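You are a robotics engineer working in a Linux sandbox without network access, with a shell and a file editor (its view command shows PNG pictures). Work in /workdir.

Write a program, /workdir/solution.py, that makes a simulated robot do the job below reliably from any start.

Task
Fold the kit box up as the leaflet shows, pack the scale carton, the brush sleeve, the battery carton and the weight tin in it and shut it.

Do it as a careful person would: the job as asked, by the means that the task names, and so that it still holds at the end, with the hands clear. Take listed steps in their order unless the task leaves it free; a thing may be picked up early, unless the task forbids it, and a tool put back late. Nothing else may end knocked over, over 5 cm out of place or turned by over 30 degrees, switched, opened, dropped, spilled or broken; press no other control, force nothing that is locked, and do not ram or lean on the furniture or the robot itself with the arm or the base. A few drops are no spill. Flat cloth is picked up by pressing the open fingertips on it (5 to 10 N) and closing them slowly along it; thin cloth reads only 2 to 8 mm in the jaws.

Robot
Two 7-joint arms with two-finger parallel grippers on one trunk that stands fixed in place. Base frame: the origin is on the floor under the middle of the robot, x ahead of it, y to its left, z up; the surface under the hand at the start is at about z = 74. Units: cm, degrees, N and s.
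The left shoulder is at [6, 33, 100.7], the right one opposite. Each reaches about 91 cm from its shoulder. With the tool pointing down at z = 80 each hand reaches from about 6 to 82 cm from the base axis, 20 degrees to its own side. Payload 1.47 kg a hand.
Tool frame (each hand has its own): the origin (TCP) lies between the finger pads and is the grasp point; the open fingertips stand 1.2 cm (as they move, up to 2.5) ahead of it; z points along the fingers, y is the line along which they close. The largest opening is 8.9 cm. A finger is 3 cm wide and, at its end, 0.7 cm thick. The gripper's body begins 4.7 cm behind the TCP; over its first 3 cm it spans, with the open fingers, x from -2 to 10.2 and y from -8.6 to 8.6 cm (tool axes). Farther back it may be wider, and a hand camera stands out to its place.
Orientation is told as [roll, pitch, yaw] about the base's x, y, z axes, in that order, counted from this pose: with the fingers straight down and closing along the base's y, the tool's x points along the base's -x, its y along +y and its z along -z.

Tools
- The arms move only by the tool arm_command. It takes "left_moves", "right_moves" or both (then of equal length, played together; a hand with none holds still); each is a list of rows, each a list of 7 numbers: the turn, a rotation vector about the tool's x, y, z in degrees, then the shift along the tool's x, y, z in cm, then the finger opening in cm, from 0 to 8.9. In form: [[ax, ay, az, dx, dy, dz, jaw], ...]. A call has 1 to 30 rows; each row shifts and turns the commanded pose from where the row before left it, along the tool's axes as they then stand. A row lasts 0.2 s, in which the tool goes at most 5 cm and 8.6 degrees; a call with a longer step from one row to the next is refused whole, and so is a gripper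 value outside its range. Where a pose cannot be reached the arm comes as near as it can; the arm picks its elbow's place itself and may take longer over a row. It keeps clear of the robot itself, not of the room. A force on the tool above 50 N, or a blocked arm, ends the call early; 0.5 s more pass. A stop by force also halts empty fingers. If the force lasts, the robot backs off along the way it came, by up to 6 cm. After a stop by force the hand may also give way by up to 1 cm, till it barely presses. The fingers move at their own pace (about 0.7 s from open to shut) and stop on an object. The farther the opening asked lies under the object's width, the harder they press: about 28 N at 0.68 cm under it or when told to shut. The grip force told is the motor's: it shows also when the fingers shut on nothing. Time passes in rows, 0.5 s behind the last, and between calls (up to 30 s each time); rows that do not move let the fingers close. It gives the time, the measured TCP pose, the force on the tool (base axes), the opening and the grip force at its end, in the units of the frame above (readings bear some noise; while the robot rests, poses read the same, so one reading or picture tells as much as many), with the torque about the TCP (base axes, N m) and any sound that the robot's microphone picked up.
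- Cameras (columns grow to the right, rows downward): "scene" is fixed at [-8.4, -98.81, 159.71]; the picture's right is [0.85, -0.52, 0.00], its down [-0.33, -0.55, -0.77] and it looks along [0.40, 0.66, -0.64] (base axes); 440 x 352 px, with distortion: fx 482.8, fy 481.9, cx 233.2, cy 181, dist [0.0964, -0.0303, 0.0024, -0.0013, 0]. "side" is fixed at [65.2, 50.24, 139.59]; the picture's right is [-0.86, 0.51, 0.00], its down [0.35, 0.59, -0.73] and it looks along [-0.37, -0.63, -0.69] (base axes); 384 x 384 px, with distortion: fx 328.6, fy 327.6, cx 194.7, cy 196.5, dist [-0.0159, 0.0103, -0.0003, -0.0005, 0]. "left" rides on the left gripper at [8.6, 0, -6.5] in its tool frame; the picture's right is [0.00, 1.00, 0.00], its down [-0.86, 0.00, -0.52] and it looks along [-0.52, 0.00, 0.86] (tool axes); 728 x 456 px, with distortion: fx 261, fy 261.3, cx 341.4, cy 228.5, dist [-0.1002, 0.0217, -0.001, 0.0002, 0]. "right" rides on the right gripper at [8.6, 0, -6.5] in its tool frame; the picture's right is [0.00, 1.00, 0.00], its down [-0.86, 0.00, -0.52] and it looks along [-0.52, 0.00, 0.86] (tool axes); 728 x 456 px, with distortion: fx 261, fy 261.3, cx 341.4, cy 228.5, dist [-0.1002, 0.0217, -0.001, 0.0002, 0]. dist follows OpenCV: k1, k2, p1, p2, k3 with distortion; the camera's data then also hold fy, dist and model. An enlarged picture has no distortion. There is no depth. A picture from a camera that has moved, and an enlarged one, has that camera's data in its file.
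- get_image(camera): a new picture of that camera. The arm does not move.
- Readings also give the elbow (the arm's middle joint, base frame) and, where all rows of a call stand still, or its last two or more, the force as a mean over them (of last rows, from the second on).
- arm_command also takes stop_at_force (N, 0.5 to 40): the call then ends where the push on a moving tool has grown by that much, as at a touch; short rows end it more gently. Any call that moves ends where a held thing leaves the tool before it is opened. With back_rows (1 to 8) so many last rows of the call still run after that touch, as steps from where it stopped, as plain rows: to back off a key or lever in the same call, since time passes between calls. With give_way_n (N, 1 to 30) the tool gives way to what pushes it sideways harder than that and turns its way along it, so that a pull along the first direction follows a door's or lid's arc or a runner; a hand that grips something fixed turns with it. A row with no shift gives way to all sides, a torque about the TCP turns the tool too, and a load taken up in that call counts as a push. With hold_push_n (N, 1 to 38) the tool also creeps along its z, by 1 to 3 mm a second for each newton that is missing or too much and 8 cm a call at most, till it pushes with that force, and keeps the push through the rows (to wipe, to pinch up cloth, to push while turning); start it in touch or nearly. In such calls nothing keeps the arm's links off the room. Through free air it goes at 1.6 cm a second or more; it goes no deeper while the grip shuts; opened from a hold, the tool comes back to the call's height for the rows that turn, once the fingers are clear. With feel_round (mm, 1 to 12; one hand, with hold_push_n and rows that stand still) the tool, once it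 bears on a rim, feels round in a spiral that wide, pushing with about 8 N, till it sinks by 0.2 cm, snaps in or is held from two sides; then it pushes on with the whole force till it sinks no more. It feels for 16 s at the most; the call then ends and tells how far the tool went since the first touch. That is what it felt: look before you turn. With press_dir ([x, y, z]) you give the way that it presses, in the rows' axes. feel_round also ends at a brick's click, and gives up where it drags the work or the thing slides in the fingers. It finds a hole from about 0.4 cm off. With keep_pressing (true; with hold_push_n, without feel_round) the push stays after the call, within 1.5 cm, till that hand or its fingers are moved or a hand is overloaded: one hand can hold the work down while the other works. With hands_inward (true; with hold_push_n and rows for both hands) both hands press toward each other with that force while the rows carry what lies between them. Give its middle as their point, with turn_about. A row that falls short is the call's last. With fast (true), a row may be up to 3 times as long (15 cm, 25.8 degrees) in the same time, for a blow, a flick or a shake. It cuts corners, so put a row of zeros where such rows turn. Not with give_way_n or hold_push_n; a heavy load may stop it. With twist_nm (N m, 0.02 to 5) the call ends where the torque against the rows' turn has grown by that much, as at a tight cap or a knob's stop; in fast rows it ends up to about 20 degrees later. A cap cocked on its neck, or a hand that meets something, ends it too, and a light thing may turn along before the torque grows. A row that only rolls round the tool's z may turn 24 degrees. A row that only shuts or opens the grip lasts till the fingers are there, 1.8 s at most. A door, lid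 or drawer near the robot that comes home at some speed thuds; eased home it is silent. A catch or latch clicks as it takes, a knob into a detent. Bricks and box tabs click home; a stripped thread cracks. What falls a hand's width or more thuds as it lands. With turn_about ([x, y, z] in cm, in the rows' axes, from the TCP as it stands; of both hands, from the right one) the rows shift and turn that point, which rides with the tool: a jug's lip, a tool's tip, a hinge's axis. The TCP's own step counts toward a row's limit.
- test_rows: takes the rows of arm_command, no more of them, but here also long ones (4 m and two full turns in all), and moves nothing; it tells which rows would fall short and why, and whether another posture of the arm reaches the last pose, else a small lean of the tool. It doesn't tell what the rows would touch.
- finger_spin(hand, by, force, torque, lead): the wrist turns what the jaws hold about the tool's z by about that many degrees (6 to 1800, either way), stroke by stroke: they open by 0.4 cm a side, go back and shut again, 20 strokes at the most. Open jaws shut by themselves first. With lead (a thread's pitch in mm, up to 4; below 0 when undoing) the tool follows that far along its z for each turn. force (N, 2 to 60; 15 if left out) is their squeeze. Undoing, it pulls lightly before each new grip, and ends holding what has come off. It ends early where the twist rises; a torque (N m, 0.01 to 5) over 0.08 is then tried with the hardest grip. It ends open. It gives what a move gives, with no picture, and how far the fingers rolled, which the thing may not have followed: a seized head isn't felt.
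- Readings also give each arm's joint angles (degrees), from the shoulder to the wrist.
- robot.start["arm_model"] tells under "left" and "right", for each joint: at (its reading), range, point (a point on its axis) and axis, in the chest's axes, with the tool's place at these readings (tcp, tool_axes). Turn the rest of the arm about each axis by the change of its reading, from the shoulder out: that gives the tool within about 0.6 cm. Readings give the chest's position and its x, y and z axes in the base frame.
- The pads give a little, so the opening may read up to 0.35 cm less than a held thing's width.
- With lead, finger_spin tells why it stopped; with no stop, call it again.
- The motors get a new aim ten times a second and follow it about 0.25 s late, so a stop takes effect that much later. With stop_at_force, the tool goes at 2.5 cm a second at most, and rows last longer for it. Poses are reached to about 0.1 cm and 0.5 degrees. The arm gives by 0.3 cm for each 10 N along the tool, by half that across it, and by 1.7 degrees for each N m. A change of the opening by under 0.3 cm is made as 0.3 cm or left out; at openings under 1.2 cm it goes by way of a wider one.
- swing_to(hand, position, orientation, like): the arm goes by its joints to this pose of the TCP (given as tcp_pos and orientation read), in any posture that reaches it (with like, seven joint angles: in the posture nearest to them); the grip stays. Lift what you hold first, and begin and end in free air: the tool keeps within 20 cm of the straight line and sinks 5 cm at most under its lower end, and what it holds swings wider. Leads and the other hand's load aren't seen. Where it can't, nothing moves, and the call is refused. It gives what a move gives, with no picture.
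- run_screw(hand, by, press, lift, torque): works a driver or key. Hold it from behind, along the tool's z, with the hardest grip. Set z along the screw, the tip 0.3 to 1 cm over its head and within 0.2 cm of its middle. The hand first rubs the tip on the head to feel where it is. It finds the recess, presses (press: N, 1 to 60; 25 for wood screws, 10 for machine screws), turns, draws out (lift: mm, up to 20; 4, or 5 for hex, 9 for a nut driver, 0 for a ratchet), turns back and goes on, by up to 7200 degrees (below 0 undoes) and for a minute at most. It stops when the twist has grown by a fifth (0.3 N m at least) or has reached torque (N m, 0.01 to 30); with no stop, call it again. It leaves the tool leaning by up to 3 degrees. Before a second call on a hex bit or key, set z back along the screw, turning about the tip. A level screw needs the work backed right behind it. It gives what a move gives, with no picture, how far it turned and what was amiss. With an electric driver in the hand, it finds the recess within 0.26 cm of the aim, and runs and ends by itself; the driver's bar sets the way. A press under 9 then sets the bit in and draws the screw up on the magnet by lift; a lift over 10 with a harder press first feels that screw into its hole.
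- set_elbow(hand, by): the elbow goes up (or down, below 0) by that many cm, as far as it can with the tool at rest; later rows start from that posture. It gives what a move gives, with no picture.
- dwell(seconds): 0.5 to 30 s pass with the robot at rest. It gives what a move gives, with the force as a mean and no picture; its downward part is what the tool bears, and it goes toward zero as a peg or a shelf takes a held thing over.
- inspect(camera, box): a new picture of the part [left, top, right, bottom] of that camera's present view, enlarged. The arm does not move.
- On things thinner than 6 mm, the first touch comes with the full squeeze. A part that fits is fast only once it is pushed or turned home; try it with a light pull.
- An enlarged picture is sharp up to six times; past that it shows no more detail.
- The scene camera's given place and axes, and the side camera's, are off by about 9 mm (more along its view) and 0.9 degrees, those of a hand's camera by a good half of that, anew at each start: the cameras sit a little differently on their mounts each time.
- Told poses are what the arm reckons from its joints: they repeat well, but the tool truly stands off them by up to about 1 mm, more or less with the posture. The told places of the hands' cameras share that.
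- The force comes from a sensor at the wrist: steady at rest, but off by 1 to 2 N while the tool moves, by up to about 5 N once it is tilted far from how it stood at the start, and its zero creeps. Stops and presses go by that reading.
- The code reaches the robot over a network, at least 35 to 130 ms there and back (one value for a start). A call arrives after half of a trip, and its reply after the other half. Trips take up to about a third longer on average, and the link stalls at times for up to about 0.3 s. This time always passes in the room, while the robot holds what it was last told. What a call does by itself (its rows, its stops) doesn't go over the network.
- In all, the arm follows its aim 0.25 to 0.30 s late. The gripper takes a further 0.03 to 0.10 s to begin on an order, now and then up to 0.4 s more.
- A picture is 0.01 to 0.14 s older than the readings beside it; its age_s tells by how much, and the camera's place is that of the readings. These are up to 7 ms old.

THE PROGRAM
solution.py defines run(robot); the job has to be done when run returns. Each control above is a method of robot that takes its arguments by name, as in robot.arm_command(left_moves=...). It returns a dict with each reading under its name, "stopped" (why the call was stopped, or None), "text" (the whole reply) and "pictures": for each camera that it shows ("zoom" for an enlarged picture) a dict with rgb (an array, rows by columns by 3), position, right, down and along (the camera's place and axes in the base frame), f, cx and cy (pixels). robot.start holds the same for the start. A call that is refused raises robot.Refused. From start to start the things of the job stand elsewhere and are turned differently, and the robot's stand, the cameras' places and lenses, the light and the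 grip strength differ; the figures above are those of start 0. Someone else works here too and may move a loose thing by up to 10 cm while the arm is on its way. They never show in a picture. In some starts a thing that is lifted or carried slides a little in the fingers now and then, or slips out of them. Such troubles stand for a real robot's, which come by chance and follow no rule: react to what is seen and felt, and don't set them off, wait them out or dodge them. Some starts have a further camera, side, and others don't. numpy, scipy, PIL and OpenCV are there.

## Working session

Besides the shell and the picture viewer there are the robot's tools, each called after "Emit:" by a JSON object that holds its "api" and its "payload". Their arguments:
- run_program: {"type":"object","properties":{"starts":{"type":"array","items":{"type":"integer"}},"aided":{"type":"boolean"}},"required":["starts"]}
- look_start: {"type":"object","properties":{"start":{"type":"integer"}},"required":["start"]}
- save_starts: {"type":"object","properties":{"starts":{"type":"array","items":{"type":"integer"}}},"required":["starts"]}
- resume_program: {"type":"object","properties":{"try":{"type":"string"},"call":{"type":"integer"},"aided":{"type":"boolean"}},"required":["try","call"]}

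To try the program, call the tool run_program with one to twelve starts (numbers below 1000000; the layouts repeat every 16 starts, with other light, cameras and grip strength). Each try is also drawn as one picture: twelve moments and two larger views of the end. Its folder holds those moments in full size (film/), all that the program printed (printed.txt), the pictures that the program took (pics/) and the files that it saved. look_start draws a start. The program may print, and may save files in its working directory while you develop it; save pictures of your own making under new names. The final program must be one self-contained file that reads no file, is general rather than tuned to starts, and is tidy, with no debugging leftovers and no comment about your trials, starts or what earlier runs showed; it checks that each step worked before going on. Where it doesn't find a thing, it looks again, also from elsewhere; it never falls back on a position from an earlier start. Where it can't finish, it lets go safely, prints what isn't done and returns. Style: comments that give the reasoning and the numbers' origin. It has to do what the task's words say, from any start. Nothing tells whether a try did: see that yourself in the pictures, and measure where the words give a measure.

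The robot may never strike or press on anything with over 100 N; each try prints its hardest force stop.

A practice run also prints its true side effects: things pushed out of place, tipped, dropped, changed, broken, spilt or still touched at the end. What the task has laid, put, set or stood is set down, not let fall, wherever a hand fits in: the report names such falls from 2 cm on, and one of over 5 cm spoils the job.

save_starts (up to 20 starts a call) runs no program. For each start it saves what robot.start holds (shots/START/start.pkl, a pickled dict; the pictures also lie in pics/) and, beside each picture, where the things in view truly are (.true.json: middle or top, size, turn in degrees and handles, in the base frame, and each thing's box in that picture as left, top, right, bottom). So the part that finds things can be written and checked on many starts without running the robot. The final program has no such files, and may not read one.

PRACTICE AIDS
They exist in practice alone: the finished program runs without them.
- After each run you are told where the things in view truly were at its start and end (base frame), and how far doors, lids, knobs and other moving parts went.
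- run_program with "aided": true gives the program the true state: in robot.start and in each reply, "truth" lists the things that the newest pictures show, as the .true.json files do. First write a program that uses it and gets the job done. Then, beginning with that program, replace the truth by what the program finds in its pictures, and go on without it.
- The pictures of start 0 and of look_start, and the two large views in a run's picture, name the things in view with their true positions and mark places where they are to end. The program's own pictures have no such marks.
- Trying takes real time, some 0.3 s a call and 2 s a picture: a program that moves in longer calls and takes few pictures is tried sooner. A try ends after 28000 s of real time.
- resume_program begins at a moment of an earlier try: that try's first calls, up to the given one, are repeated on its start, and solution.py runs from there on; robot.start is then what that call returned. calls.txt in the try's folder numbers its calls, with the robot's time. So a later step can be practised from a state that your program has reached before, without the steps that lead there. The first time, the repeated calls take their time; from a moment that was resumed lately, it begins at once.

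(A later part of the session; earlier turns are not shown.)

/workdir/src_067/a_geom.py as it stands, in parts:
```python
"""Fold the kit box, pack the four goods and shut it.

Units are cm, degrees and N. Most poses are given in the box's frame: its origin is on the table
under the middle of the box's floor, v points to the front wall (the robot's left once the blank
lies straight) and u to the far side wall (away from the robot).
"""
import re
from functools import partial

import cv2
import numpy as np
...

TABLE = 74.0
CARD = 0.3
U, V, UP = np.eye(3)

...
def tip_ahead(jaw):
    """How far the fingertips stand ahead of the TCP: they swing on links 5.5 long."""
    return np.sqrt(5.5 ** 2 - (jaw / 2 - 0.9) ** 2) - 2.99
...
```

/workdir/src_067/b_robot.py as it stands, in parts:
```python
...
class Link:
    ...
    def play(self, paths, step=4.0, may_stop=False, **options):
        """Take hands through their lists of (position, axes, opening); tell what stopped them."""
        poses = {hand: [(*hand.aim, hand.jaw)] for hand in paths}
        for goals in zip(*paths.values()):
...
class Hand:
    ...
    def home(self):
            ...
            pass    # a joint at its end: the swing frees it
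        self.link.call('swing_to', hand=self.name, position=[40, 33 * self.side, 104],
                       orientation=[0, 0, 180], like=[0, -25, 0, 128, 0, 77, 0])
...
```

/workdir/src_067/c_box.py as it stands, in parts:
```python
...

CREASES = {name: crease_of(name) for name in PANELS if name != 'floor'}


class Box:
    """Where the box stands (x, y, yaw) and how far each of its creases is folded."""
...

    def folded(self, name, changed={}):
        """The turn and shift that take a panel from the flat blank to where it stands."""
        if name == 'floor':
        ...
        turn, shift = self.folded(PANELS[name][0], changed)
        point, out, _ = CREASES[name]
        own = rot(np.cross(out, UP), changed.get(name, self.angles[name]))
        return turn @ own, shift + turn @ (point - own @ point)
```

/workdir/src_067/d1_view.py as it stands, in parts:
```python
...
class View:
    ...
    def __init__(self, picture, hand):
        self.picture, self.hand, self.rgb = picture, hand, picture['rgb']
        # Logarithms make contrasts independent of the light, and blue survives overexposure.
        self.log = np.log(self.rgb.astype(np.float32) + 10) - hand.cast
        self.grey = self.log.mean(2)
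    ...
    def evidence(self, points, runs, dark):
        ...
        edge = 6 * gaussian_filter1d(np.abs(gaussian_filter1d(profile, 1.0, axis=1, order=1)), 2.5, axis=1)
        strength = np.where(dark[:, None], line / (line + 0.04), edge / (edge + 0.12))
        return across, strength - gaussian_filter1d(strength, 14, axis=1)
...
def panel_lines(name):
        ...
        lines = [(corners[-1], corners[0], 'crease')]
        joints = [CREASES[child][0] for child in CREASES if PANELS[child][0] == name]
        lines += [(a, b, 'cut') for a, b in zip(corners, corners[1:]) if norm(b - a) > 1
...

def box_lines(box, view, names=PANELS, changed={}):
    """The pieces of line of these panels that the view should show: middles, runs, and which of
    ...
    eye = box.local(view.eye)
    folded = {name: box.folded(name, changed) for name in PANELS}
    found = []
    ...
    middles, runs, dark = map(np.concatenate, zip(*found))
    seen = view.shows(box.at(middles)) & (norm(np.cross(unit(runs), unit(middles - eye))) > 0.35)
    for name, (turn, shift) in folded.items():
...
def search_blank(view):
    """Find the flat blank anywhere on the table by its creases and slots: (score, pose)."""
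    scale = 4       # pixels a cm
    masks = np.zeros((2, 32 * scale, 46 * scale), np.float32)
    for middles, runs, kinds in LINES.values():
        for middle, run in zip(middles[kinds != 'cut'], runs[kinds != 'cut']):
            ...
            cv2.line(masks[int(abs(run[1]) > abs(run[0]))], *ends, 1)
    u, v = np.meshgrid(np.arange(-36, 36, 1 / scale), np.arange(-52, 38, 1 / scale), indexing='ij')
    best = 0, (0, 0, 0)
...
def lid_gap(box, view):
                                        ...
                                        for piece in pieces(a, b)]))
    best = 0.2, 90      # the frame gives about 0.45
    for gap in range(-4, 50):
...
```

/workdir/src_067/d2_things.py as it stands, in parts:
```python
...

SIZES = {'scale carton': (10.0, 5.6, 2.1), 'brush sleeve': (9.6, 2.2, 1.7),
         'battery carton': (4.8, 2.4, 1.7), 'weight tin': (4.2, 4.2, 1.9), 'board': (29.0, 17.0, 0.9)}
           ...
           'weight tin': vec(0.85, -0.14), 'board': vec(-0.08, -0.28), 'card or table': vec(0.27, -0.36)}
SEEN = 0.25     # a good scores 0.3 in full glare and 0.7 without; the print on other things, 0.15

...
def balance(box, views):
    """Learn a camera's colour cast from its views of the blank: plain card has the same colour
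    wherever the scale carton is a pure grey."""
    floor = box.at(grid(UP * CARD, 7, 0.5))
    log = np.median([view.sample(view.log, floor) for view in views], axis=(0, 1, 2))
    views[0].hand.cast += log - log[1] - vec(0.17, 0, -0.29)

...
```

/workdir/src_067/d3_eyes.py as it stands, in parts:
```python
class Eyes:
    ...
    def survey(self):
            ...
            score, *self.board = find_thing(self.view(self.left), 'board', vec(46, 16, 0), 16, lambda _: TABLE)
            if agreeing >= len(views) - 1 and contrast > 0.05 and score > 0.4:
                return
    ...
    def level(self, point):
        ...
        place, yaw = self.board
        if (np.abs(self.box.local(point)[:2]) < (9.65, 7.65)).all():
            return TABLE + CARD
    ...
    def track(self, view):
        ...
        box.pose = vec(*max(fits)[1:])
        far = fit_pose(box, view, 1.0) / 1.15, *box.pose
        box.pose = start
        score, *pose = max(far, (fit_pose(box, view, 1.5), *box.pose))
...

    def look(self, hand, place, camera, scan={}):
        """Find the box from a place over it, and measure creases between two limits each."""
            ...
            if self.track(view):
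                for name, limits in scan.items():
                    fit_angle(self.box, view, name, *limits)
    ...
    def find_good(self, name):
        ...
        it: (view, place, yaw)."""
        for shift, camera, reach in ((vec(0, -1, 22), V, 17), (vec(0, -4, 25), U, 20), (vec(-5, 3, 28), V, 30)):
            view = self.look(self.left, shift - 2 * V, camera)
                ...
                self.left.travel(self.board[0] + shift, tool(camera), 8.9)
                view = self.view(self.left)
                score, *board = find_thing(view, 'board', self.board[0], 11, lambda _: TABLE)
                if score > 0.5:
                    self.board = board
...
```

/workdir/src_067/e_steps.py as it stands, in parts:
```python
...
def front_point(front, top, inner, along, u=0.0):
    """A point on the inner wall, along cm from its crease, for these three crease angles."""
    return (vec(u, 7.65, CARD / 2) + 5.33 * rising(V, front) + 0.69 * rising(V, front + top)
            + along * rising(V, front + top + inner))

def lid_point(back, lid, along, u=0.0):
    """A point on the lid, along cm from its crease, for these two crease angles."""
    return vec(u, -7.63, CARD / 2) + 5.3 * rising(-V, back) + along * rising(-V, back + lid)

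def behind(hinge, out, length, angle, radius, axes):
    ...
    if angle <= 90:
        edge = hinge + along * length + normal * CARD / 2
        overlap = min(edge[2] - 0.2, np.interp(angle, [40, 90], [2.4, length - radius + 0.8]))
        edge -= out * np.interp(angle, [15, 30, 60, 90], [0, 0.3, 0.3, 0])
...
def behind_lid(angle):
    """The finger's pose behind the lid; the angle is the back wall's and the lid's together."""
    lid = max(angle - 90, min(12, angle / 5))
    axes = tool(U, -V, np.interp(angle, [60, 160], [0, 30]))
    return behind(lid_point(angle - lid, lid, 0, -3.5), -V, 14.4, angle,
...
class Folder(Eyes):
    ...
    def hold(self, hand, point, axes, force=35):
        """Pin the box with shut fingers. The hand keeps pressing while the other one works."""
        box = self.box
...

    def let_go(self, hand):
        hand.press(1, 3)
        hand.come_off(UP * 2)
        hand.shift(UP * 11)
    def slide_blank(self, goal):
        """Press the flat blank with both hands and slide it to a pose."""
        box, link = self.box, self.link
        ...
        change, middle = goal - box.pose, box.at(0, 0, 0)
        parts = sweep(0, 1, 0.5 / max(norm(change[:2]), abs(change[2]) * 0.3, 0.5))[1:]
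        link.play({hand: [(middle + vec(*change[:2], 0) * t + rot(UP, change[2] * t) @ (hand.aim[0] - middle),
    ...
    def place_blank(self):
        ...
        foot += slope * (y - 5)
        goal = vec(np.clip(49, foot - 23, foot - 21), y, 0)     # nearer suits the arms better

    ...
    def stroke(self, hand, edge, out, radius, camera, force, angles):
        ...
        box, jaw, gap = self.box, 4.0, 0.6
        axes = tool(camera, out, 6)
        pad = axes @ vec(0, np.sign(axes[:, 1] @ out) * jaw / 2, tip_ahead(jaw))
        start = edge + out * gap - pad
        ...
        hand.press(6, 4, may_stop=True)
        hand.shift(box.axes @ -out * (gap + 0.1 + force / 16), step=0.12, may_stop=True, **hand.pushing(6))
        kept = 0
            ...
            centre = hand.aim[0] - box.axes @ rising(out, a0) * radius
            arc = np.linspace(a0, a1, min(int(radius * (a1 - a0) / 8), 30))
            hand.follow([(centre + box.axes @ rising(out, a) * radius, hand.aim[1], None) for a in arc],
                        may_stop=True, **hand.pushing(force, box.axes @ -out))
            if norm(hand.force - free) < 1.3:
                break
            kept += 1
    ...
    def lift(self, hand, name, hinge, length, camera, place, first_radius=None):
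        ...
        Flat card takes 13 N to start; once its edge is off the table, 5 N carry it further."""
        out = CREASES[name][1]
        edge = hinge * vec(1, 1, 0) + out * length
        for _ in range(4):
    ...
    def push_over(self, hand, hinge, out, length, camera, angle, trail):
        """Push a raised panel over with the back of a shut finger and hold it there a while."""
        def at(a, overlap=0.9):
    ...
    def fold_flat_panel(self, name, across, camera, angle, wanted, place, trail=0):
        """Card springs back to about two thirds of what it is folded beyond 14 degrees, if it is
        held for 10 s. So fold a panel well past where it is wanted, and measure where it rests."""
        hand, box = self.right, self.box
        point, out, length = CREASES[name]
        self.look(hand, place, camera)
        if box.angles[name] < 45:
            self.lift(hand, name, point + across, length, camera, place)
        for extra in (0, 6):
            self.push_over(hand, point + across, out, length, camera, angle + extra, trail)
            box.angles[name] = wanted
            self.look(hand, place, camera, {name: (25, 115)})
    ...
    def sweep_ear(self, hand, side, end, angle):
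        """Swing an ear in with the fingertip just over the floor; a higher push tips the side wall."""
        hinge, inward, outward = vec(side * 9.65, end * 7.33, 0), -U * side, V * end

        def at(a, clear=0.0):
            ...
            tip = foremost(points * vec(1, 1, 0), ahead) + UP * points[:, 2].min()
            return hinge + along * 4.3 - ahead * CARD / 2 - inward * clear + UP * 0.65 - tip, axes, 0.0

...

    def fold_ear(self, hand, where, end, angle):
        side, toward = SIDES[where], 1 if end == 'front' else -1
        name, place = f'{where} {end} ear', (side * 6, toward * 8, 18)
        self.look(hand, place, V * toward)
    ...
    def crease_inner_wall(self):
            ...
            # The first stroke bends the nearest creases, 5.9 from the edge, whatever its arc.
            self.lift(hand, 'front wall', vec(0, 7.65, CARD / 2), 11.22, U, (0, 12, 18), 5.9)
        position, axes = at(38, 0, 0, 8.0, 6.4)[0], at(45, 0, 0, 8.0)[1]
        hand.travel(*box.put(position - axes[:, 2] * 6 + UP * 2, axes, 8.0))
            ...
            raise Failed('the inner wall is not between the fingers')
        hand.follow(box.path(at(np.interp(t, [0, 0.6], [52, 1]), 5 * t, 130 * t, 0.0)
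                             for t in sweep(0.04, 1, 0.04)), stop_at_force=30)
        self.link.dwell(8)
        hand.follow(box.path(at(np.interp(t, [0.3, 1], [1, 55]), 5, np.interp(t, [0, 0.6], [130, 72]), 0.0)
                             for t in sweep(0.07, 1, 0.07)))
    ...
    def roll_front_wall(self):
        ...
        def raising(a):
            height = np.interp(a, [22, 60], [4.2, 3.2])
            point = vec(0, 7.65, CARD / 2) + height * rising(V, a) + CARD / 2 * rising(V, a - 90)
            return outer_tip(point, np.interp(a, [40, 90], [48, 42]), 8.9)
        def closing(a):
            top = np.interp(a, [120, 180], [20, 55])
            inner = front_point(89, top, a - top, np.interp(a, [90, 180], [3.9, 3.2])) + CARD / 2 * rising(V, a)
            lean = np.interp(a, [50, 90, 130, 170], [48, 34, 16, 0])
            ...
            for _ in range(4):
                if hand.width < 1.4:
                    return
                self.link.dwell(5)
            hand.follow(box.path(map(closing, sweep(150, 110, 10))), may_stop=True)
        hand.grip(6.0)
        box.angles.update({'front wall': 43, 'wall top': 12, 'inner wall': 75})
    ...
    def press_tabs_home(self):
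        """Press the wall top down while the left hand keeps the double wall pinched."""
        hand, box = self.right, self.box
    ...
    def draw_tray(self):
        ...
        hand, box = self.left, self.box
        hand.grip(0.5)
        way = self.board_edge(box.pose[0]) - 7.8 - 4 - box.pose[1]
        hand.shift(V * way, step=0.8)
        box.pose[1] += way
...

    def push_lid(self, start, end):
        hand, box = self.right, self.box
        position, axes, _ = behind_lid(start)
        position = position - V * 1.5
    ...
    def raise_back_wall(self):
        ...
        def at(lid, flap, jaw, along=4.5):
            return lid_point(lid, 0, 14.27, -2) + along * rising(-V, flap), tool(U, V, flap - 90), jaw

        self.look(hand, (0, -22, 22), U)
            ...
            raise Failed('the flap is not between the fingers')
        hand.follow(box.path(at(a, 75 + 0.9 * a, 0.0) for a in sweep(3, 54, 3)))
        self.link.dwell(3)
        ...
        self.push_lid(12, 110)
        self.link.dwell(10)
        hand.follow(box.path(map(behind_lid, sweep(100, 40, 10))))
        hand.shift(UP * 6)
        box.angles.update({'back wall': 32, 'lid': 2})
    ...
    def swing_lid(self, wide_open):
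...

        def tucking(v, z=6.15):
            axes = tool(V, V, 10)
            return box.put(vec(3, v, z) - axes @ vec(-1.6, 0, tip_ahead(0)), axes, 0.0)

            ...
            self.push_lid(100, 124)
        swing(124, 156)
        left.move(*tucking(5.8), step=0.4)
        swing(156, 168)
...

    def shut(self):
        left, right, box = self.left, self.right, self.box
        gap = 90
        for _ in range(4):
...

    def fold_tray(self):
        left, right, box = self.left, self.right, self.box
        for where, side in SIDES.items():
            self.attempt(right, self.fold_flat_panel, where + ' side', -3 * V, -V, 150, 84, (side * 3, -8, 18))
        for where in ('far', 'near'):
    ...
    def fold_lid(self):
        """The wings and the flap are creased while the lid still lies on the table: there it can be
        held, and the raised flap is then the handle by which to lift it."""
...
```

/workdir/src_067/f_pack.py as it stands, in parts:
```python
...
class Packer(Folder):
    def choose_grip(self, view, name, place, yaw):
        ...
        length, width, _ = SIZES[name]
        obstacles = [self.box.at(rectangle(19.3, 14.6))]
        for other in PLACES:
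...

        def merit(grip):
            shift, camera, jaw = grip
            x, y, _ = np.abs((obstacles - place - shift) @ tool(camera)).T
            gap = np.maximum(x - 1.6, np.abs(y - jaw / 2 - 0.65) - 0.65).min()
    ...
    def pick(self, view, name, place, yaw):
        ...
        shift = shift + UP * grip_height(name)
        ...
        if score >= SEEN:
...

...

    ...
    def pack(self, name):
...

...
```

```bash
cd /workdir && python3 - <<'E'
from ed import Ed
a=Ed('a_geom.py')
a.rep('"""Fold the kit box','import re','''"""Fold the kit box, pack the four goods and shut it.

One hand pins the blank while the other lifts a panel by friction and pushes it well past square,
since card springs back. The hands' cameras find the box before each step and check it afterwards.

Units are cm, degrees and N. Most poses are given in the box's frame: its origin is on the table
under the middle of the box's floor, v points to the front wall (the robot's left once the blank
lies straight) and u to the far side wall (away from the robot).
"""
''')
a.sub('''TABLE = 74.0
CARD = 0.3
''','''TABLE = 74.0    # the table top's height
CARD = 0.3      # the card's thickness
''')
a.sub('''"""How far the fingertips stand ahead of the TCP: they swing on links 5.5 long."""''',
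      '''"""How far the fingertips stand ahead of the TCP. They swing on links 5.5 long, from 1.2 when
    open to 2.5 when shut."""''')

b=Ed('b_robot.py')
b.sub('''        """Take hands through their lists of (position, axes, opening); tell what stopped them."""''',
'''        """Take hands through their lists of (position, axes, opening); tell what stopped them.
        Rows stay under the robot's limits of 5 cm and 8.6 degrees, and go out 30 at a time."""''')
b.sub('''        self.link.call('swing_to',''','''        # These joint angles lie far from the joints' ends and let the hand roll equally both ways.
        self.link.call('swing_to',''')

c=Ed('c_box.py')
c.sub('''CREASES = {name: crease_of(name) for name in PANELS if name != 'floor'}
''','''CREASES = {name: crease_of(name) for name in PANELS if name != 'floor'}
HINGE, OUT, LENGTH = ({name: crease[k] for name, crease in CREASES.items()} for k in range(3))
FLOOR = vec(9.65, 7.65)     # half the floor's size along u and v
''')
c.sub('''        point, out, _ = CREASES[name]
        own = rot(np.cross(out, UP), changed.get(name, self.angles[name]))
        return turn @ own, shift + turn @ (point - own @ point)
''','''        own = rot(np.cross(OUT[name], UP), changed.get(name, self.angles[name]))
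        return turn @ own, shift + turn @ (HINGE[name] - own @ HINGE[name])
''')
c.sub("def folded(self, name, changed={}):\n","def folded(self, name, changed):\n")

d=Ed('d1_view.py')
d.sub("joints = [CREASES[child][0] for child","joints = [HINGE[child] for child")
d.sub("def box_lines(box, view, names=PANELS, changed={}):","def box_lines(box, view, names=PANELS, changed=None):")
d.sub("box.folded(name, changed) for name in PANELS}","box.folded(name, changed or {}) for name in PANELS}")
d.sub('''    seen = view.shows(box.at(middles)) &''','''    # Leave out what is seen nearly end-on, and what lies over 0.7 behind another panel.
    seen = view.shows(box.at(middles)) &''')
d.sub('''        # Logarithms make contrasts independent of the light, and blue survives overexposure.
''','''        # Logarithms make contrasts independent of the light.
''')
d.sub('''        strength = np.where(dark''','''        # Strengths level off, so that no single hard shadow outweighs many faint lines.
        strength = np.where(dark''')
d.sub('''    scale = 4       # pixels a cm
''','''    scale = 4       # pixels a cm
    # The lines along u and those along v, on a sheet of 32 x 46 with the floor's middle at (16, 30).
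''')
d.sub('''    u, v = np.meshgrid(np.arange(-36''','''    # The table in front of the robot, seen from straight above and turned to each yaw in turn.
    u, v = np.meshgrid(np.arange(-36''')
d.sub('''    best = 0.2, 90      # the frame gives about 0.45''','''    best = 0.2, 90      # half of what the frame gives where it is in view''')

e=Ed('d2_things.py')
e.sub("SIZES = {'scale","# Length, width and height.\nSIZES = {'scale")
e.sub('''wherever the scale carton is a pure grey."""''','''in any light, and the cast is what differs from it."""''')
e.sub("plain card has the same colour\n","plain card has the same colour\n")
e.sub("vec(0.17, 0, -0.29)","CARD_COLOUR")
e.sub("SEEN = 0.25 ","CARD_COLOUR = vec(0.17, 0, -0.29)   # its red, green and blue under white light, as logarithms\nSEEN = 0.25 ")

f=Ed('d3_eyes.py')
f.sub("< (9.65, 7.65)).all()","< FLOOR).all()")
f.sub("def look(self, hand, place, camera, scan={}):","def look(self, hand, place, camera, scan=None):")
f.sub("in scan.items():","in (scan or {}).items():")
f.sub('''            if agreeing >= len''','''            # With the cameras' errors known, the views must all put the blank at the same place.
            if agreeing >= len''')
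f.sub('''        far = fit_pose(box, view, 1.0) / 1.15, *box.pose
''','''        far = fit_pose(box, view, 1.0) / 1.15, *box.pose    # a new place has to fit clearly better
''')
f.sub('''        for shift, camera, reach in (''','''        # The last look takes in all the table onto which a good may have been pushed or dropped.
        for shift, camera, reach in (''')

g=Ed('f_pack.py')
g.sub('''        obstacles = [self.box.at(rectangle(19.3, 14.6))]''','''        obstacles = [self.box.at(rectangle(19.3, 14.6))]    # the walls''')
g.sub('''        def merit(grip):
''','''        def merit(grip):
            # A finger covers 3.2 x 1.3. With 0.6 of room, prefer a central grip and wide jaws.
''')
g.sub('''            if norm(now - place) > 1 or name''','''            # The fingers have 1.2 of room on either side; a smaller change is simply followed.
            if norm(now - place) > 1.5 or name''')
g.sub('''        hand.travel(place + shift + UP * 10''','''        hand.travel(place + shift + UP * 10''')
g.sub('''    def set_down(self, name, off_middle):
''','''    def set_down(self, name, off_middle):
        """Carry a good over its place and lower it until it touches the floor."""
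''')
g.sub("< (9.5, 7.5)).all()","< FLOOR - CARD / 2).all()")
g.sub('''def run(robot):
''','''def run(robot):
''')

s=Ed('e_steps.py')
s.sub('''    return (vec(u, 7.65, CARD / 2) + 5.33 * rising(V, front) + 0.69 * rising(V, front + top)
            + along * rising(V, front + top + inner))''','''    return (HINGE['front wall'] + U * u + LENGTH['front wall'] * rising(V, front)
            + LENGTH['wall top'] * rising(V, front + top) + along * rising(V, front + top + inner))''')
s.sub('''    return vec(u, -7.63, CARD / 2) + 5.3 * rising(-V, back) + along * rising(-V, back + lid)''',
'''    return (HINGE['back wall'] + U * u + LENGTH['back wall'] * rising(-V, back)
            + along * rising(-V, back + lid))''')
s.sub('''        edge = hinge + along * length + normal * CARD / 2
''','''        # The finger reaches up to 2.4 below the edge, which bears on its bar, 1.3 from the middle.
        edge = hinge + along * length + normal * CARD / 2
''')
s.sub('''    lid = max(angle - 90, min(12, angle / 5))
''','''    lid = max(angle - 90, min(12, angle / 5))   # the lid's crease gives 12 before the wall stands
''')
s.sub('''        """Pin the box with shut fingers. The hand keeps pressing while the other one works."""''',
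'''        """Pin the box with shut fingers. The hand keeps pressing while the other one works: with
        35 N on it, friction holds the blank against a push of about 10 N."""''')
s.sub('''    def let_go(self, hand):
''','''    def let_go(self, hand):
        """Ease the push off first, or the arm would spring sideways and take the box along."""
''')
s.sub('''        """Press the flat blank with both hands and slide it to a pose."""''',
'''        """Press the flat blank with both hands and slide it to a pose. The pads grip card better
        than the table does, and two of them, 27 apart, can also turn it."""''')
s.sub('''        parts = sweep(0, 1, 0.5 /''','''        # Half a centimetre a row; a degree moves the farther hand by 0.3.
        parts = sweep(0, 1, 0.5 /''')
s.sub('''     # nearer suits the arms better''','''     # beyond 49 the arms run out of reach''')
s.sub('''        axes = tool(camera, out, 6)
''','''        axes = tool(camera, out, 6)     # the lean keeps the other finger 0.4 higher, over the card
''')
s.sub('''        hand.shift(box.axes @ -out * (gap''','''        # The finger slides up to the edge and on by as much as it yields, at about 16 N a cm.
        hand.shift(box.axes @ -out * (gap''')
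s.sub('''            arc = np.linspace(a0, a1, min(int(radius * (a1 - a0) / 8), 30))
''','''            arc = np.linspace(a0, a1, min(int(radius * (a1 - a0) / 8), 30))     # 0.14 cm a row
''')
s.sub('''            if norm(hand.force - free) < 1.3:
''','''            if norm(hand.force - free) < 1.3:   # no more than the sensor's drift: it has slipped off
''')
s.sub('''        out = CREASES[name][1]
''','''        out = OUT[name]
''')
s.sub('''        """Push a raised panel over with the back of a shut finger and hold it there a while."""''',
'''        """Push a raised panel over with the back of a shut finger and hold it there a while. Open
        fingers would curl in under such a load."""''')
s.sub('''        point, out, length = CREASES[name]
        self.look(hand, place, camera)
        if box.angles[name] < 45:
            self.lift(hand, name, point + across, length, camera, place)
        for extra in (0, 6):
            self.push_over(hand, point + across, out, length, camera, angle + extra, trail)
''','''        hinge = HINGE[name] + across
        self.look(hand, place, camera)
        if box.angles[name] < 45:
            self.lift(hand, name, hinge, LENGTH[name], camera, place)
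        for extra in (0, 6):
            self.push_over(hand, hinge, OUT[name], LENGTH[name], camera, angle + extra, trail)
''')
s.sub('''        hinge, inward, outward = vec(side * 9.65, end * 7.33, 0), -U * side, V * end
''','''        hinge, inward, outward = vec(side * 9.65, end * 7.33, 0), -U * side, V * end
''')
s.sub('''            return hinge + along * 4.3''','''            # It pushes 4.3 out on an ear 5.9 long, and passes 0.35 over the card.
            return hinge + along * 4.3''')
s.sub('''    def fold_ear(self, hand, where, end, angle):
''','''    def fold_ear(self, hand, where, end, angle):
        """An ear that rests at 65 or more is taken along by the wall that comes up outside it."""
''')
s.sub('''            self.lift(hand, 'front wall', vec(0, 7.65, CARD / 2), 11.22, U, (0, 12, 18), 5.9)
''','''            length = sum(LENGTH[name] for name in ('front wall', 'wall top', 'inner wall'))
            self.lift(hand, 'front wall', HINGE['front wall'], length, U, (0, 12, 18), 5.9)
        # The wall rests at about 27: the lower finger goes under it and lifts it into the grip.
''')
s.sub('''        hand.follow(box.path(at(np.interp(t, [0, 0.6], [52, 1])''','''        # The front wall goes flat again meanwhile, so that the hand turns over the floor.
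        hand.follow(box.path(at(np.interp(t, [0, 0.6], [52, 1])''')
s.sub('''        hand.follow(box.path(at(np.interp(t, [0.3, 1], [1, 55])''','''        # Back to where the crease rests, with the front wall bent up to stay off the table.
        hand.follow(box.path(at(np.interp(t, [0.3, 1], [1, 55])''')
s.sub('''            height = np.interp(a, [22, 60], [4.2, 3.2])
            point = vec(0, 7.65, CARD / 2) + height''','''            """The outer fingertip on the front wall's outer face, with the wall at this angle."""
            height = np.interp(a, [22, 60], [4.2, 3.2])
            point = HINGE['front wall'] + height''')
s.sub('''            top = np.interp(a, [120, 180], [20, 55])
''','''            """The inner fingertip on the inner wall, with both creases together at this angle; the
            outer one stays on the upright wall's face at v = 7.8."""
            top = np.interp(a, [120, 180], [20, 55])
''')
s.sub('''                if hand.width < 1.4:
''','''                if hand.width < 1.4:    # the finished double wall is 1 thick
''')
s.sub('''            hand.follow(box.path(map(closing, sweep(150, 110, 10))), may_stop=True)
''','''            # Opening a little lets a stuck ear settle before the next squeeze.
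            hand.follow(box.path(map(closing, sweep(150, 110, 10))), may_stop=True)
''')
s.sub('''        """Press the wall top down while the left hand keeps the double wall pinched."""''',
'''        """Press the wall top down while the left hand keeps the double wall pinched. The push grows
        until both tabs have clicked; the hand leans toward the robot, away from the other one."""''')
s.sub('''        hand.grip(0.5)
        way = self.board_edge(box.pose[0]) - 7.8 - 4 - box.pose[1]
''','''        hand.grip(0.5)
        way = self.board_edge(box.pose[0]) - 7.8 - 4 - box.pose[1]      # 4 stay free for a finger
''')
s.sub('''    def push_lid(self, start, end):
''','''    def push_lid(self, start, end):
        """Put a finger behind the lid and push it from one angle to another."""
''')
s.sub('''            return lid_point(lid, 0, 14.27, -2) + along * rising(-V, flap), tool(U, V, flap - 90), jaw
''','''            point = lid_point(lid, 0, LENGTH['lid'], -2) + along * rising(-V, flap)
            return point, tool(U, V, flap - 90), jaw
''')
s.sub('''        hand.follow(box.path(at(a, 75 + 0.9''','''        # Bent to 54, the back wall keeps the lid's far end well off the table.
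        hand.follow(box.path(at(a, 75 + 0.9''')
s.sub('''        def tucking(v, z=6.15):
''','''        def tucking(v, z=6.15):
            """The fingers' narrow side toward the flap, their end just over the wall top."""
''')
s.sub('''        swing(124, 156)
''','''        # At 156 the flap's edge is just over the front wall, whose inner face is at v = 6.8; by
        # 168 it is inside. The wings, creased square, go in by themselves.
        swing(124, 156)
''')
s.sub('''        self.link.dwell(10)
        right.shift(UP * 2, step=0.1)
''','''        # Held shut a while and let go slowly, the lid is kept down by the flap's friction.
        self.link.dwell(10)
        right.shift(UP * 2, step=0.1)
''')
s.sub('''    def shut(self):
''','''    def shut(self):
        """Swing the lid over until it is seen to stay shut by itself."""
''')
s.sub('''    def fold_tray(self):
''','''    def fold_tray(self):
        """Side walls, ears, then the front wall rolled over the ears. Each hand holds while the
        other folds at its own end. Folded to 140 or 150, a crease rests a little short of square."""
''')
s.sub('''        for where, side in SIDES.items():
            self.attempt(right, self.fold_flat_panel, where + ' wing\'''','''        # The wings have to rest square, or they would land on top of the side walls.
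        for where, side in SIDES.items():
            self.attempt(right, self.fold_flat_panel, where + ' wing\'''')
s.sub('''"""The wings and the flap are creased while''','''"""The wings and the flap are pre-creased while''')
E
python3 mock.py src src_067; cat src/*.py > /tmp/s.py; python3 -m pyflakes /tmp/s.py 2>&1 | head; awk 'length>110' /tmp/s.py | head -30; grep -n "CREASES" /tmp/s.py
```

```text
The box is folded, packed and shut.
The box is folded, packed and shut.
476 476
calls that differ: 0
python3.13: No module named pyflakes
    balls += [(0, jaw / 2 + 1.7, -1.8, 1.7), (0, 3.3 + 0.3 * jaw, -3.7, 2.4), (0, 2.5, -7, 3.4), (0, 2, -12, 4.2)]
            middles[crease] += (1 if inside else -1) * CARD / 2 * faces.sum(0) / max(1 + faces[0] @ faces[1], 0.7)
        part = (CARD / 2 - start[2]) / np.where(np.abs(end[:, 2] - start[2]) < 1e-6, 1e-6, end[:, 2] - start[2])
        seen &= ~((np.abs(turning.sum(1)) == len(sides)) & (part > 0) & ((1 - part) * norm(end - start) > 0.7))
            ends = [tuple(int(round(x)) for x in ((middle + k * run)[1::-1] + (30, 16)) * scale) for k in (-0.5, 0.5)]
            score, *self.board = find_thing(self.view(self.left), 'board', vec(46, 16, 0), 16, lambda _: TABLE)
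        for shift, camera, reach in ((vec(0, -1, 22), V, 17), (vec(0, -4, 25), U, 20), (vec(-5, 3, 28), V, 30)):
            inner = front_point(89, top, a - top, np.interp(a, [90, 180], [3.9, 3.2])) + CARD / 2 * rising(V, a)
            self.attempt(right, self.fold_flat_panel, where + ' side', -3 * V, -V, 150, 84, (side * 3, -8, 18))
            self.attempt(right, self.fold_flat_panel, where + ' wing', -2.5 * V, -V, 155, 89, (side * 3, -25, 18))
294:CREASES = {name: crease_of(name) for name in PANELS if name != 'floor'}
295:HINGE, OUT, LENGTH = ({name: crease[k] for name, crease in CREASES.items()} for k in range(3))
304:        self.angles = dict.fromkeys(CREASES, 0.0)
420:        joints = [HINGE[child] for child in CREASES if PANELS[child][0] == name]
1145:        box.angles.update({name: 90 for name in CREASES if 'side' in name or 'front' in name})
```

```bash
cd /workdir && python3 - <<'E'
from ed import Ed
d=Ed('d1_view.py')
d.sub('''    balls += [(0, jaw / 2 + 1.7, -1.8, 1.7), (0, 3.3 + 0.3 * jaw, -3.7, 2.4), (0, 2.5, -7, 3.4), (0, 2, -12, 4.2)]
''','''    balls += [(0, jaw / 2 + 1.7, -1.8, 1.7), (0, 3.3 + 0.3 * jaw, -3.7, 2.4),
              (0, 2.5, -7, 3.4), (0, 2, -12, 4.2)]
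''')
d.sub('''            middles[crease] += (1 if inside else -1) * CARD / 2 * faces.sum(0) / max(1 + faces[0] @ faces[1], 0.7)
''','''            corner = CARD / 2 * faces.sum(0) / max(1 + faces[0] @ faces[1], 0.7)
            middles[crease] += corner if inside else -corner
''')
d.sub('''        part = (CARD / 2 - start[2]) / np.where(np.abs(end[:, 2] - start[2]) < 1e-6, 1e-6, end[:, 2] - start[2])
''','''        rise = end[:, 2] - start[2]
        part = (CARD / 2 - start[2]) / np.where(np.abs(rise) < 1e-6, 1e-6, rise)
''')
d.sub('''        seen &= ~((np.abs(turning.sum(1)) == len(sides)) & (part > 0) & ((1 - part) * norm(end - start) > 0.7))
''','''        within = np.abs(turning.sum(1)) == len(sides)
        seen &= ~(within & (part > 0) & ((1 - part) * norm(end - start) > 0.7))
''')
d.sub('''            ends = [tuple(int(round(x)) for x in ((middle + k * run)[1::-1] + (30, 16)) * scale) for k in (-0.5, 0.5)]
''','''            ends = [tuple(int(round(x)) for x in ((middle + k * run)[1::-1] + (30, 16)) * scale)
                    for k in (-0.5, 0.5)]
''')
f=Ed('d3_eyes.py')
f.sub('''            score, *self.board = find_thing(self.view(self.left), 'board', vec(46, 16, 0), 16, lambda _: TABLE)
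''','''            view = self.view(self.left)
            score, *self.board = find_thing(view, 'board', vec(46, 16, 0), 16, lambda _: TABLE)
''')
f.sub('''        for shift, camera, reach in ((vec(0, -1, 22), V, 17), (vec(0, -4, 25), U, 20), (vec(-5, 3, 28), V, 30)):
''','''        looks = (vec(0, -1, 22), V, 17), (vec(0, -4, 25), U, 20), (vec(-5, 3, 28), V, 30)
        for shift, camera, reach in looks:
''')
s=Ed('e_steps.py')
s.sub('''            inner = front_point(89, top, a - top, np.interp(a, [90, 180], [3.9, 3.2])) + CARD / 2 * rising(V, a)
''','''            along = np.interp(a, [90, 180], [3.9, 3.2])
            inner = front_point(89, top, a - top, along) + CARD / 2 * rising(V, a)
''')
s.sub('''            self.attempt(right, self.fold_flat_panel, where + ' side', -3 * V, -V, 150, 84, (side * 3, -8, 18))
''','''            self.attempt(right, self.fold_flat_panel, where + ' side', -3 * V, -V, 150, 84,
                         (side * 3, -8, 18))
''')
s.sub('''            self.attempt(right, self.fold_flat_panel, where + ' wing', -2.5 * V, -V, 155, 89, (side * 3, -25, 18))
''','''            self.attempt(right, self.fold_flat_panel, where + ' wing', -2.5 * V, -V, 155, 89,
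                         (side * 3, -25, 18))
''')
s.sub('''held for 10 s. So fold a panel well past where it is wanted, and measure where it rests."""''',
'''held for 10 s. So fold a panel to an angle well past the one wanted, and measure from a place
        where it rests. The finger works this far across from the panel's middle, and its wrist
        trails by up to trail degrees."""''')
E
python3 mock.py src src_067; ./mk2.sh; grep -c INJECT solution.py
```

```text
The box is folded, packed and shut.
The box is folded, packed and shut.
476 476
calls that differ: 0
0
```

Emit:
{"api": "run_program", "payload": {"starts": [200,201,203,204]}}

```text
start 200: the program ran to its end; ended at 1136 s after 597 calls; force stops 0; side effects: none; picture: runs/068_start200/film.png
truly, at the start (base frame, cm): kit box middle [43.6, -17.0, 74.2], turned -175.0 degrees; scale carton middle [50.5, 17.6, 75.9], turned -88.0 degrees; kit box inside top [43.6, -17.2, 74.3], turned -175.0 degrees; brush sleeve middle [42.5, 17.3, 75.7], turned -88.0 degrees; battery carton middle [36.5, 18.0, 75.7], turned -88.0 degrees; weight tin middle [30.0, 15.8, 75.8], turned -88.0 degrees; kit box front wall middle [42.7, -6.7, 74.1], turned to -0.0 degrees (shut 90.0, open 0.0); kit box wall top middle [42.4, -3.8, 74.1], turned to 0.0 degrees (shut 90.0, open 0.0); kit box inner wall middle [42.2, -0.8, 74.1], turned to 0.0 degrees (shut 90.0, open 0.0); kit box left front ear middle [54.9, -5.7, 74.2], turned to -0.0 degrees (shut 90.0, open 0.0); kit box left side middle [55.9, -15.9, 74.2], turned to -0.0 degrees (shut 90.0, open 0.0); kit box right front ear middle [30.4, -7.9, 74.2], turned to -0.0 degrees (shut 90.0, open 0.0); kit box right side middle [31.3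, -18.1, 74.2], turned to -0.0 degrees (shut 90.0, open 0.0); kit box back wall middle [44.5, -27.3, 74.2], turned to 0.0 degrees (shut 90.0, open 0.0); leaflet middle [69.9, -14.3, 87.3], turned -94.0 degrees; kit box left back ear middle [56.8, -26.1, 74.1], turned to 0.0 degrees (shut 90.0, open 0.0)
truly, at the end (base frame, cm): kit box middle [39.7, -2.7, 74.1], turned -179.0 degrees; scale carton middle [35.9, -3.2, 75.3], turned -88.0 degrees; kit box inside top [39.7, -2.8, 74.3], turned -179.0 degrees; brush sleeve middle [41.6, -2.8, 75.1], turned -88.0 degrees; battery carton middle [45.6, -5.8, 75.1], turned -178.0 degrees; weight tin middle [45.4, -0.6, 75.2], turned -175.0 degrees; goods board middle [40.5, 17.2, 74.4], turned -88.0 degrees; kit box back wall middle [39.9, -10.3, 76.8], turned to 89.6 degrees (shut 90.0, open 0.0); kit box right back ear middle [33.1, -10.2, 76.8], turned to 89.6 degrees (shut 90.0, open 0.0); kit box left back ear middle [46.6, -9.8, 76.8], turned to 89.6 degrees (shut 90.0, open 0.0); kit box wall top middle [39.5, 4.7, 79.4], turned to 90.6 degrees (shut 90.0, open 0.0); kit box lid middle [39.7, -3.2, 79.2], turned to 92.5 degrees (shut 90.0, open 0.0); kit box front wall middle [39.5, 5.0, 76.8], turned to 89.5 degrees (shut 90.0, open 0.0); kit box inner wall middle [39.5, 4.3, 76.8], turned to 88.6 degrees (shut 90.0, open 0.0); kit box right front ear middle [32.7, 4.5, 76.8], turned to 89.6 degrees (shut 90.0, open 0.0); kit box lid flap middle [39.5, 4.0, 76.7], turned to 87.6 degrees (shut 90.0, open 0.0)
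truly, parts that move: kit box front wall turns from 90 (shut) to 0 (open) degrees: -0 at the start, -0 to 90.6 on the way, 89.5 at the end; kit box wall top turns from 90 (shut) to 0 (open) degrees: 0 at the start, 0 to 92.6 on the way, 90.6 at the end; kit box inner wall turns from 90 (shut) to 0 (open) degrees: 0 at the start, -2.5 to 124 on the way, 88.6 at the end; kit box left front ear turns from 90 (shut) to 0 (open) degrees: -0 at the start, -12.8 to 138.6 on the way, 89.6 at the end; kit box left side turns from 90 (shut) to 0 (open) degrees: -0 at the start, -0 to 140.8 on the way, 89.5 at the end; kit box right front ear turns from 90 (shut) to 0 (open) degrees: -0 at the start, -24.7 to 139.7 on the way, 89.6 at the end; kit box right side turns from 90 (shut) to 0 (open) degrees: -0 at the start, -0 to 145.1 on the way, 89.5 at the end; kit box back wall turns from 90 (shut) to 0 (open) degrees: 0 at the start, -1.4 to 89.7 on the way, 89.6 at the end
The box is folded, packed and shut.

start 201: the program ran to its end; ended at 1192 s after 624 calls; force stops 0; side effects: none; picture: runs/068_start201/film.png
truly, at the start (base frame, cm): kit box middle [49.1, -16.9, 74.1], turned 148.0 degrees; scale carton middle [59.3, 17.5, 75.9], turned -81.0 degrees; kit box inside top [49.0, -17.0, 74.3], turned 148.0 degrees; brush sleeve middle [51.4, 16.2, 75.7], turned -81.0 degrees; battery carton middle [45.3, 16.2, 75.7], turned -81.0 degrees; weight tin middle [39.2, 13.2, 75.8], turned -81.0 degrees; kit box right side middle [38.7, -10.4, 74.1], turned to 0.0 degrees (shut 90.0, open 0.0); goods board middle [49.4, 15.9, 74.4], turned -81.0 degrees; kit box right back ear middle [33.3, -19.1, 74.1], turned to 0.0 degrees (shut 90.0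, open 0.0); kit box right front ear middle [44.1, -1.7, 74.1], turned to -0.0 degrees (shut 90.0, open 0.0); kit box back wall middle [43.7, -25.6, 74.1], turned to -0.0 degrees (shut 90.0, open 0.0); kit box front wall middle [54.6, -8.1, 74.1], turned to -0.0 degrees (shut 90.0, open 0.0); kit box wall top middle [56.1, -5.5, 74.1], turned to -0.0 degrees (shut 90.0, open 0.0); kit box right lid wing middle [28.8, -28.4, 74.1], turned to 0.0 degrees (shut 90.0, open 0.0); kit box inner wall middle [57.7, -3.0, 74.1], turned to -0.0 degrees (shut 90.0, open 0.0); kit box lid middle [38.6, -34.0, 74.1], turned to -0.0 degrees (shut 90.0, open 0.0)
truly, at the end (base frame, cm): kit box middle [49.4, -5.4, 74.1], turned 176.0 degrees; scale carton middle [45.6, -5.5, 75.3], turned -93.0 degrees; kit box inside top [49.4, -5.6, 74.3], turned 176.0 degrees; brush sleeve middle [51.3, -5.8, 75.1], turned -93.0 degrees; battery carton middle [55.1, -8.9, 75.1], turned 177.0 degrees; weight tin middle [55.3, -3.8, 75.2], turned -173.0 degrees; kit box right back ear middle [42.3, -12.3, 76.8], turned to 89.6 degrees (shut 90.0, open 0.0); kit box back wall middle [49.0, -13.1, 76.8], turned to 89.7 degrees (shut 90.0, open 0.0); goods board middle [49.4, 15.9, 74.4], turned -81.0 degrees; kit box lid middle [49.4, -5.9, 79.2], turned to 92.7 degrees (shut 90.0, open 0.0); kit box right lid wing middle [40.3, -5.1, 77.1], turned to 91.1 degrees (shut 90.0, open 0.0); kit box left back ear middle [55.7, -13.1, 76.8], turned to 89.6 degrees (shut 90.0, open 0.0); kit box right side middle [39.8, -4.8, 76.8], turned to 89.5 degrees (shut 90.0, open 0.0); kit box right front ear middle [43.2, 2.3, 76.8], turned to 89.6 degrees (shut 90.0, open 0.0); kit box wall top middle [49.9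, 1.9, 79.5], turned to 90.4 degrees (shut 90.0, open 0.0); kit box front wall middle [49.9, 2.3, 76.8], turned to 89.5 degrees (shut 90.0, open 0.0)
truly, parts that move: kit box right side turns from 90 (shut) to 0 (open) degrees: 0 at the start, 0 to 145.6 on the way, 89.5 at the end; kit box right back ear turns from 90 (shut) to 0 (open) degrees: 0 at the start, -26.2 to 146.8 on the way, 89.6 at the end; kit box right front ear turns from 90 (shut) to 0 (open) degrees: -0 at the start, -26.3 to 140.4 on the way, 89.6 at the end; kit box back wall turns from 90 (shut) to 0 (open) degrees: -0 at the start, -1 to 89.8 on the way, 89.7 at the end; kit box front wall turns from 90 (shut) to 0 (open) degrees: -0 at the start, -0 to 90.5 on the way, 89.5 at the end; kit box wall top turns from 90 (shut) to 0 (open) degrees: -0 at the start, -0 to 92.3 on the way, 90.4 at the end; kit box right lid wing turns from 90 (shut) to 0 (open) degrees: 0 at the start, 0 to 152.8 on the way, 91.1 at the end; kit box inner wall turns from 90 (shut) to 0 (open) degrees: -0 at the start, -1.4 to 123.9 on the way, 88.9 at the end
Trying again: the battery carton has moved
The box is folded, packed and shut.

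start 203: the program ran to its end; ended at 546 s after 283 calls; force stops 0; side effects: kit inner is still touched; picture: runs/068_start203/film.png
truly, at the start (base frame, cm): kit box middle [39.6, -18.1, 74.1], turned -161.0 degrees; scale carton middle [56.2, 13.8, 75.9], turned -88.0 degrees; kit box inside top [39.6, -18.2, 74.3], turned -161.0 degrees; brush sleeve middle [48.2, 13.5, 75.7], turned -88.0 degrees; battery carton middle [42.2, 14.2, 75.7], turned -88.0 degrees; weight tin middle [35.8, 11.9, 75.8], turned -88.0 degrees; goods board middle [46.2, 13.4, 74.4], turned -88.0 degrees; kit box left back ear middle [54.6, -23.7, 74.1], turned to 0.0 degrees (shut 90.0, open 0.0); kit box back wall middle [43.0, -27.8, 74.1], turned to -0.0 degrees (shut 90.0, open 0.0); kit box left side middle [51.2, -14.0, 74.1], turned to 0.0 degrees (shut 90.0, open 0.0); kit box left lid wing middle [56.9, -33.7, 74.1], turned to 0.0 degrees (shut 90.0, open 0.0); kit box lid middle [46.2, -37.1, 74.1], turned to 0.0 degrees (shut 90.0, open 0.0); kit box left front ear middle [47.8, -4.3, 74.1], turned to -0.0 degrees (shut 90.0, open 0.0); leaflet middle [75.1, -18.7, 87.3], turned -98.0 degrees; kit box front wall middle [36.1, -8.3, 74.1], turned to -0.0 degrees (shut 90.0, open 0.0); kit box right back ear middle [31.4, -31.8, 74.1], turned to 0.0 degrees (shut 90.0, open 0.0)
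truly, at the end (base frame, cm): kit box middle [43.7, -18.7, 74.2], turned -176.0 degrees; scale carton middle [56.2, 13.8, 75.9], turned -88.0 degrees; kit box inside top [43.8, -18.8, 74.3], turned -176.0 degrees; brush sleeve middle [48.2, 13.5, 75.7], turned -88.0 degrees; battery carton middle [42.2, 14.2, 75.7], turned -88.0 degrees; weight tin middle [35.8, 11.9, 75.8], turned -88.0 degrees; kit box inner wall middle [42.9, -5.0, 78.8], turned to 48.9 degrees (shut 90.0, open 0.0); kit box wall top middle [42.9, -5.7, 76.1], turned to 11.7 degrees (shut 90.0, open 0.0); kit box front wall middle [43.1, -8.5, 75.0], turned to 19.5 degrees (shut 90.0, open 0.0); kit box right front ear middle [36.2, -11.4, 77.1], turned to 82.9 degrees (shut 90.0, open 0.0); kit box left front ear middle [50.4, -10.5, 77.2], turned to 81.5 degrees (shut 90.0, open 0.0); kit box right side middle [33.8, -19.3, 76.8], turned to 83.8 degrees (shut 90.0, open 0.0); kit box left side middle [53.7, -18.0, 76.8], turned to 81.9 degrees (shut 90.0, open 0.0); kit box right back ear middle [37.2, -26.6, 77.1], turned to 85.8 degrees (shut 90.0, open 0.0); kit box left back ear middle [51.3, -25.8, 77.2], turned to 84.6 degrees (shut 90.0, open 0.0); kit box back wall middle [44.4, -29.0, 74.2], turned to 0.0 degrees (shut 90.0, open 0.0)
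truly, parts that move: kit box left back ear turns from 90 (shut) to 0 (open) degrees: 0 at the start, -13.3 to 143.3 on the way, 84.6 at the end; kit box back wall turns from 90 (shut) to 0 (open) degrees: -0 at the start, -0 to -0 on the way, 0 at the end; kit box left side turns from 90 (shut) to 0 (open) degrees: 0 at the start, 0 to 141 on the way, 81.9 at the end; kit box left lid wing turns from 90 (shut) to 0 (open) degrees: 0 at the start, 0 to 0.1 on the way, 0 at the end; kit box lid turns from 90 (shut) to 0 (open) degrees: 0 at the start, 0 to 0 on the way, -0 at the end; kit box left front ear turns from 90 (shut) to 0 (open) degrees: -0 at the start, -13.3 to 138.6 on the way, 81.5 at the end; kit box front wall turns from 90 (shut) to 0 (open) degrees: -0 at the start, -0 to 56.4 on the way, 19.5 at the end; kit box right back ear turns from 90 (shut) to 0 (open) degrees: 0 at the start, -23.1 to 146.1 on the way, 85.8 at the end
Trying again: left hand out of reach, approached as far as the arm can
Stopped because left hand out of reach, approached as far as the arm can. Not done: fold the tray; fold the lid; pack the scale carton; pack the brush sleeve; pack the battery carton; pack the weight tin; shut the lid
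The left hand stays where it is: left hand out of reach, approached as far as the arm can
The right hand stays where it is: right hand out of reach, approached as far as the arm can

start 204: the program ran to its end; ended at 1154 s after 616 calls; force stops 1, the hardest at 50 N; side effects: none; picture: runs/068_start204/film.png
truly, at the start (base frame, cm): kit box middle [46.6, -11.2, 74.1], turned -169.0 degrees; scale carton middle [57.7, 24.3, 75.9], turned -90.0 degrees; kit box inside top [46.6, -11.3, 74.3], turned -169.0 degrees; brush sleeve middle [49.7, 24.3, 75.7], turned -90.0 degrees; battery carton middle [43.7, 25.2, 75.7], turned -90.0 degrees; weight tin middle [37.3, 23.2, 75.8], turned -90.0 degrees; kit box back wall middle [48.5, -21.3, 74.1], turned to -0.0 degrees (shut 90.0, open 0.0); kit box right side middle [34.5, -13.5, 74.1], turned to 0.0 degrees (shut 90.0, open 0.0); goods board middle [47.7, 24.3, 74.4], turned -90.0 degrees; kit box front wall middle [44.6, -1.0, 74.1], turned to -0.0 degrees (shut 90.0, open 0.0); kit box right back ear middle [36.4, -23.5, 74.1], turned to 0.0 degrees (shut 90.0, open 0.0); kit box left side middle [58.7, -8.8, 74.1], turned to 0.0 degrees (shut 90.0, open 0.0); kit box wall top middle [44.1, 1.9, 74.1], turned to -0.0 degrees (shut 90.0, open 0.0); kit box right front ear middle [32.6, -3.4, 74.1], turned to -0.0 degrees (shut 90.0, open 0.0); kit box left back ear middle [60.6, -18.9, 74.1], turned to 0.0 degrees (shut 90.0, open 0.0); kit box inner wall middle [43.5, 4.8, 74.1], turned to -0.0 degrees (shut 90.0, open 0.0)
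truly, at the end (base frame, cm): kit box middle [44.2, 4.9, 74.1], turned 180.0 degrees; scale carton middle [40.6, 4.8, 75.3], turned -90.0 degrees; kit box inside top [44.2, 4.7, 74.3], turned 180.0 degrees; brush sleeve middle [46.3, 4.6, 75.1], turned -90.0 degrees; battery carton middle [50.2, 1.5, 75.1], turned 179.0 degrees; weight tin middle [50.2, 6.6, 75.2], turned 179.0 degrees; kit box wall top middle [44.3, 12.2, 79.4], turned to 91.1 degrees (shut 90.0, open 0.0); goods board middle [47.7, 24.3, 74.4], turned -90.0 degrees; kit box right front ear middle [37.6, 12.3, 76.8], turned to 89.6 degrees (shut 90.0, open 0.0); kit box front wall middle [44.3, 12.6, 76.8], turned to 89.5 degrees (shut 90.0, open 0.0); kit box inner wall middle [44.3, 11.9, 76.8], turned to 88.1 degrees (shut 90.0, open 0.0); kit box lid flap middle [44.3, 11.4, 77.0], turned to 86.5 degrees (shut 90.0, open 0.0); kit box left front ear middle [51.0, 12.2, 76.8], turned to 89.6 degrees (shut 90.0, open 0.0); kit box lid middle [44.2, 4.2, 79.3], turned to 93.3 degrees (shut 90.0, open 0.0); kit box right lid wing middle [35.0, 4.5, 77.3], turned to 89.2 degrees (shut 90.0, open 0.0); kit box right side middle [34.6, 5.0, 76.8], turned to 89.5 degrees (shut 90.0, open 0.0)
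truly, parts that move: kit box back wall turns from 90 (shut) to 0 (open) degrees: -0 at the start, -0.7 to 89.5 on the way, 87.7 at the end; kit box right side turns from 90 (shut) to 0 (open) degrees: 0 at the start, 0 to 144.7 on the way, 89.5 at the end; kit box front wall turns from 90 (shut) to 0 (open) degrees: -0 at the start, -0 to 90.7 on the way, 89.5 at the end; kit box right back ear turns from 90 (shut) to 0 (open) degrees: 0 at the start, -23.6 to 144.1 on the way, 89.5 at the end; kit box left side turns from 90 (shut) to 0 (open) degrees: 0 at the start, 0 to 141.1 on the way, 89.5 at the end; kit box wall top turns from 90 (shut) to 0 (open) degrees: -0 at the start, -0 to 93.4 on the way, 91.1 at the end; kit box right front ear turns from 90 (shut) to 0 (open) degrees: -0 at the start, -23.6 to 138.4 on the way, 89.6 at the end; kit box left back ear turns from 90 (shut) to 0 (open) degrees: 0 at the start, -13.4 to 144.2 on the way, 85 at the end
Trying again: stopped in row 12 (left hand): the force on the tool passed its limit at 50 N (the readings are from after the stop); the commanded pose is now the measured one
The box is folded, packed and shut.
```

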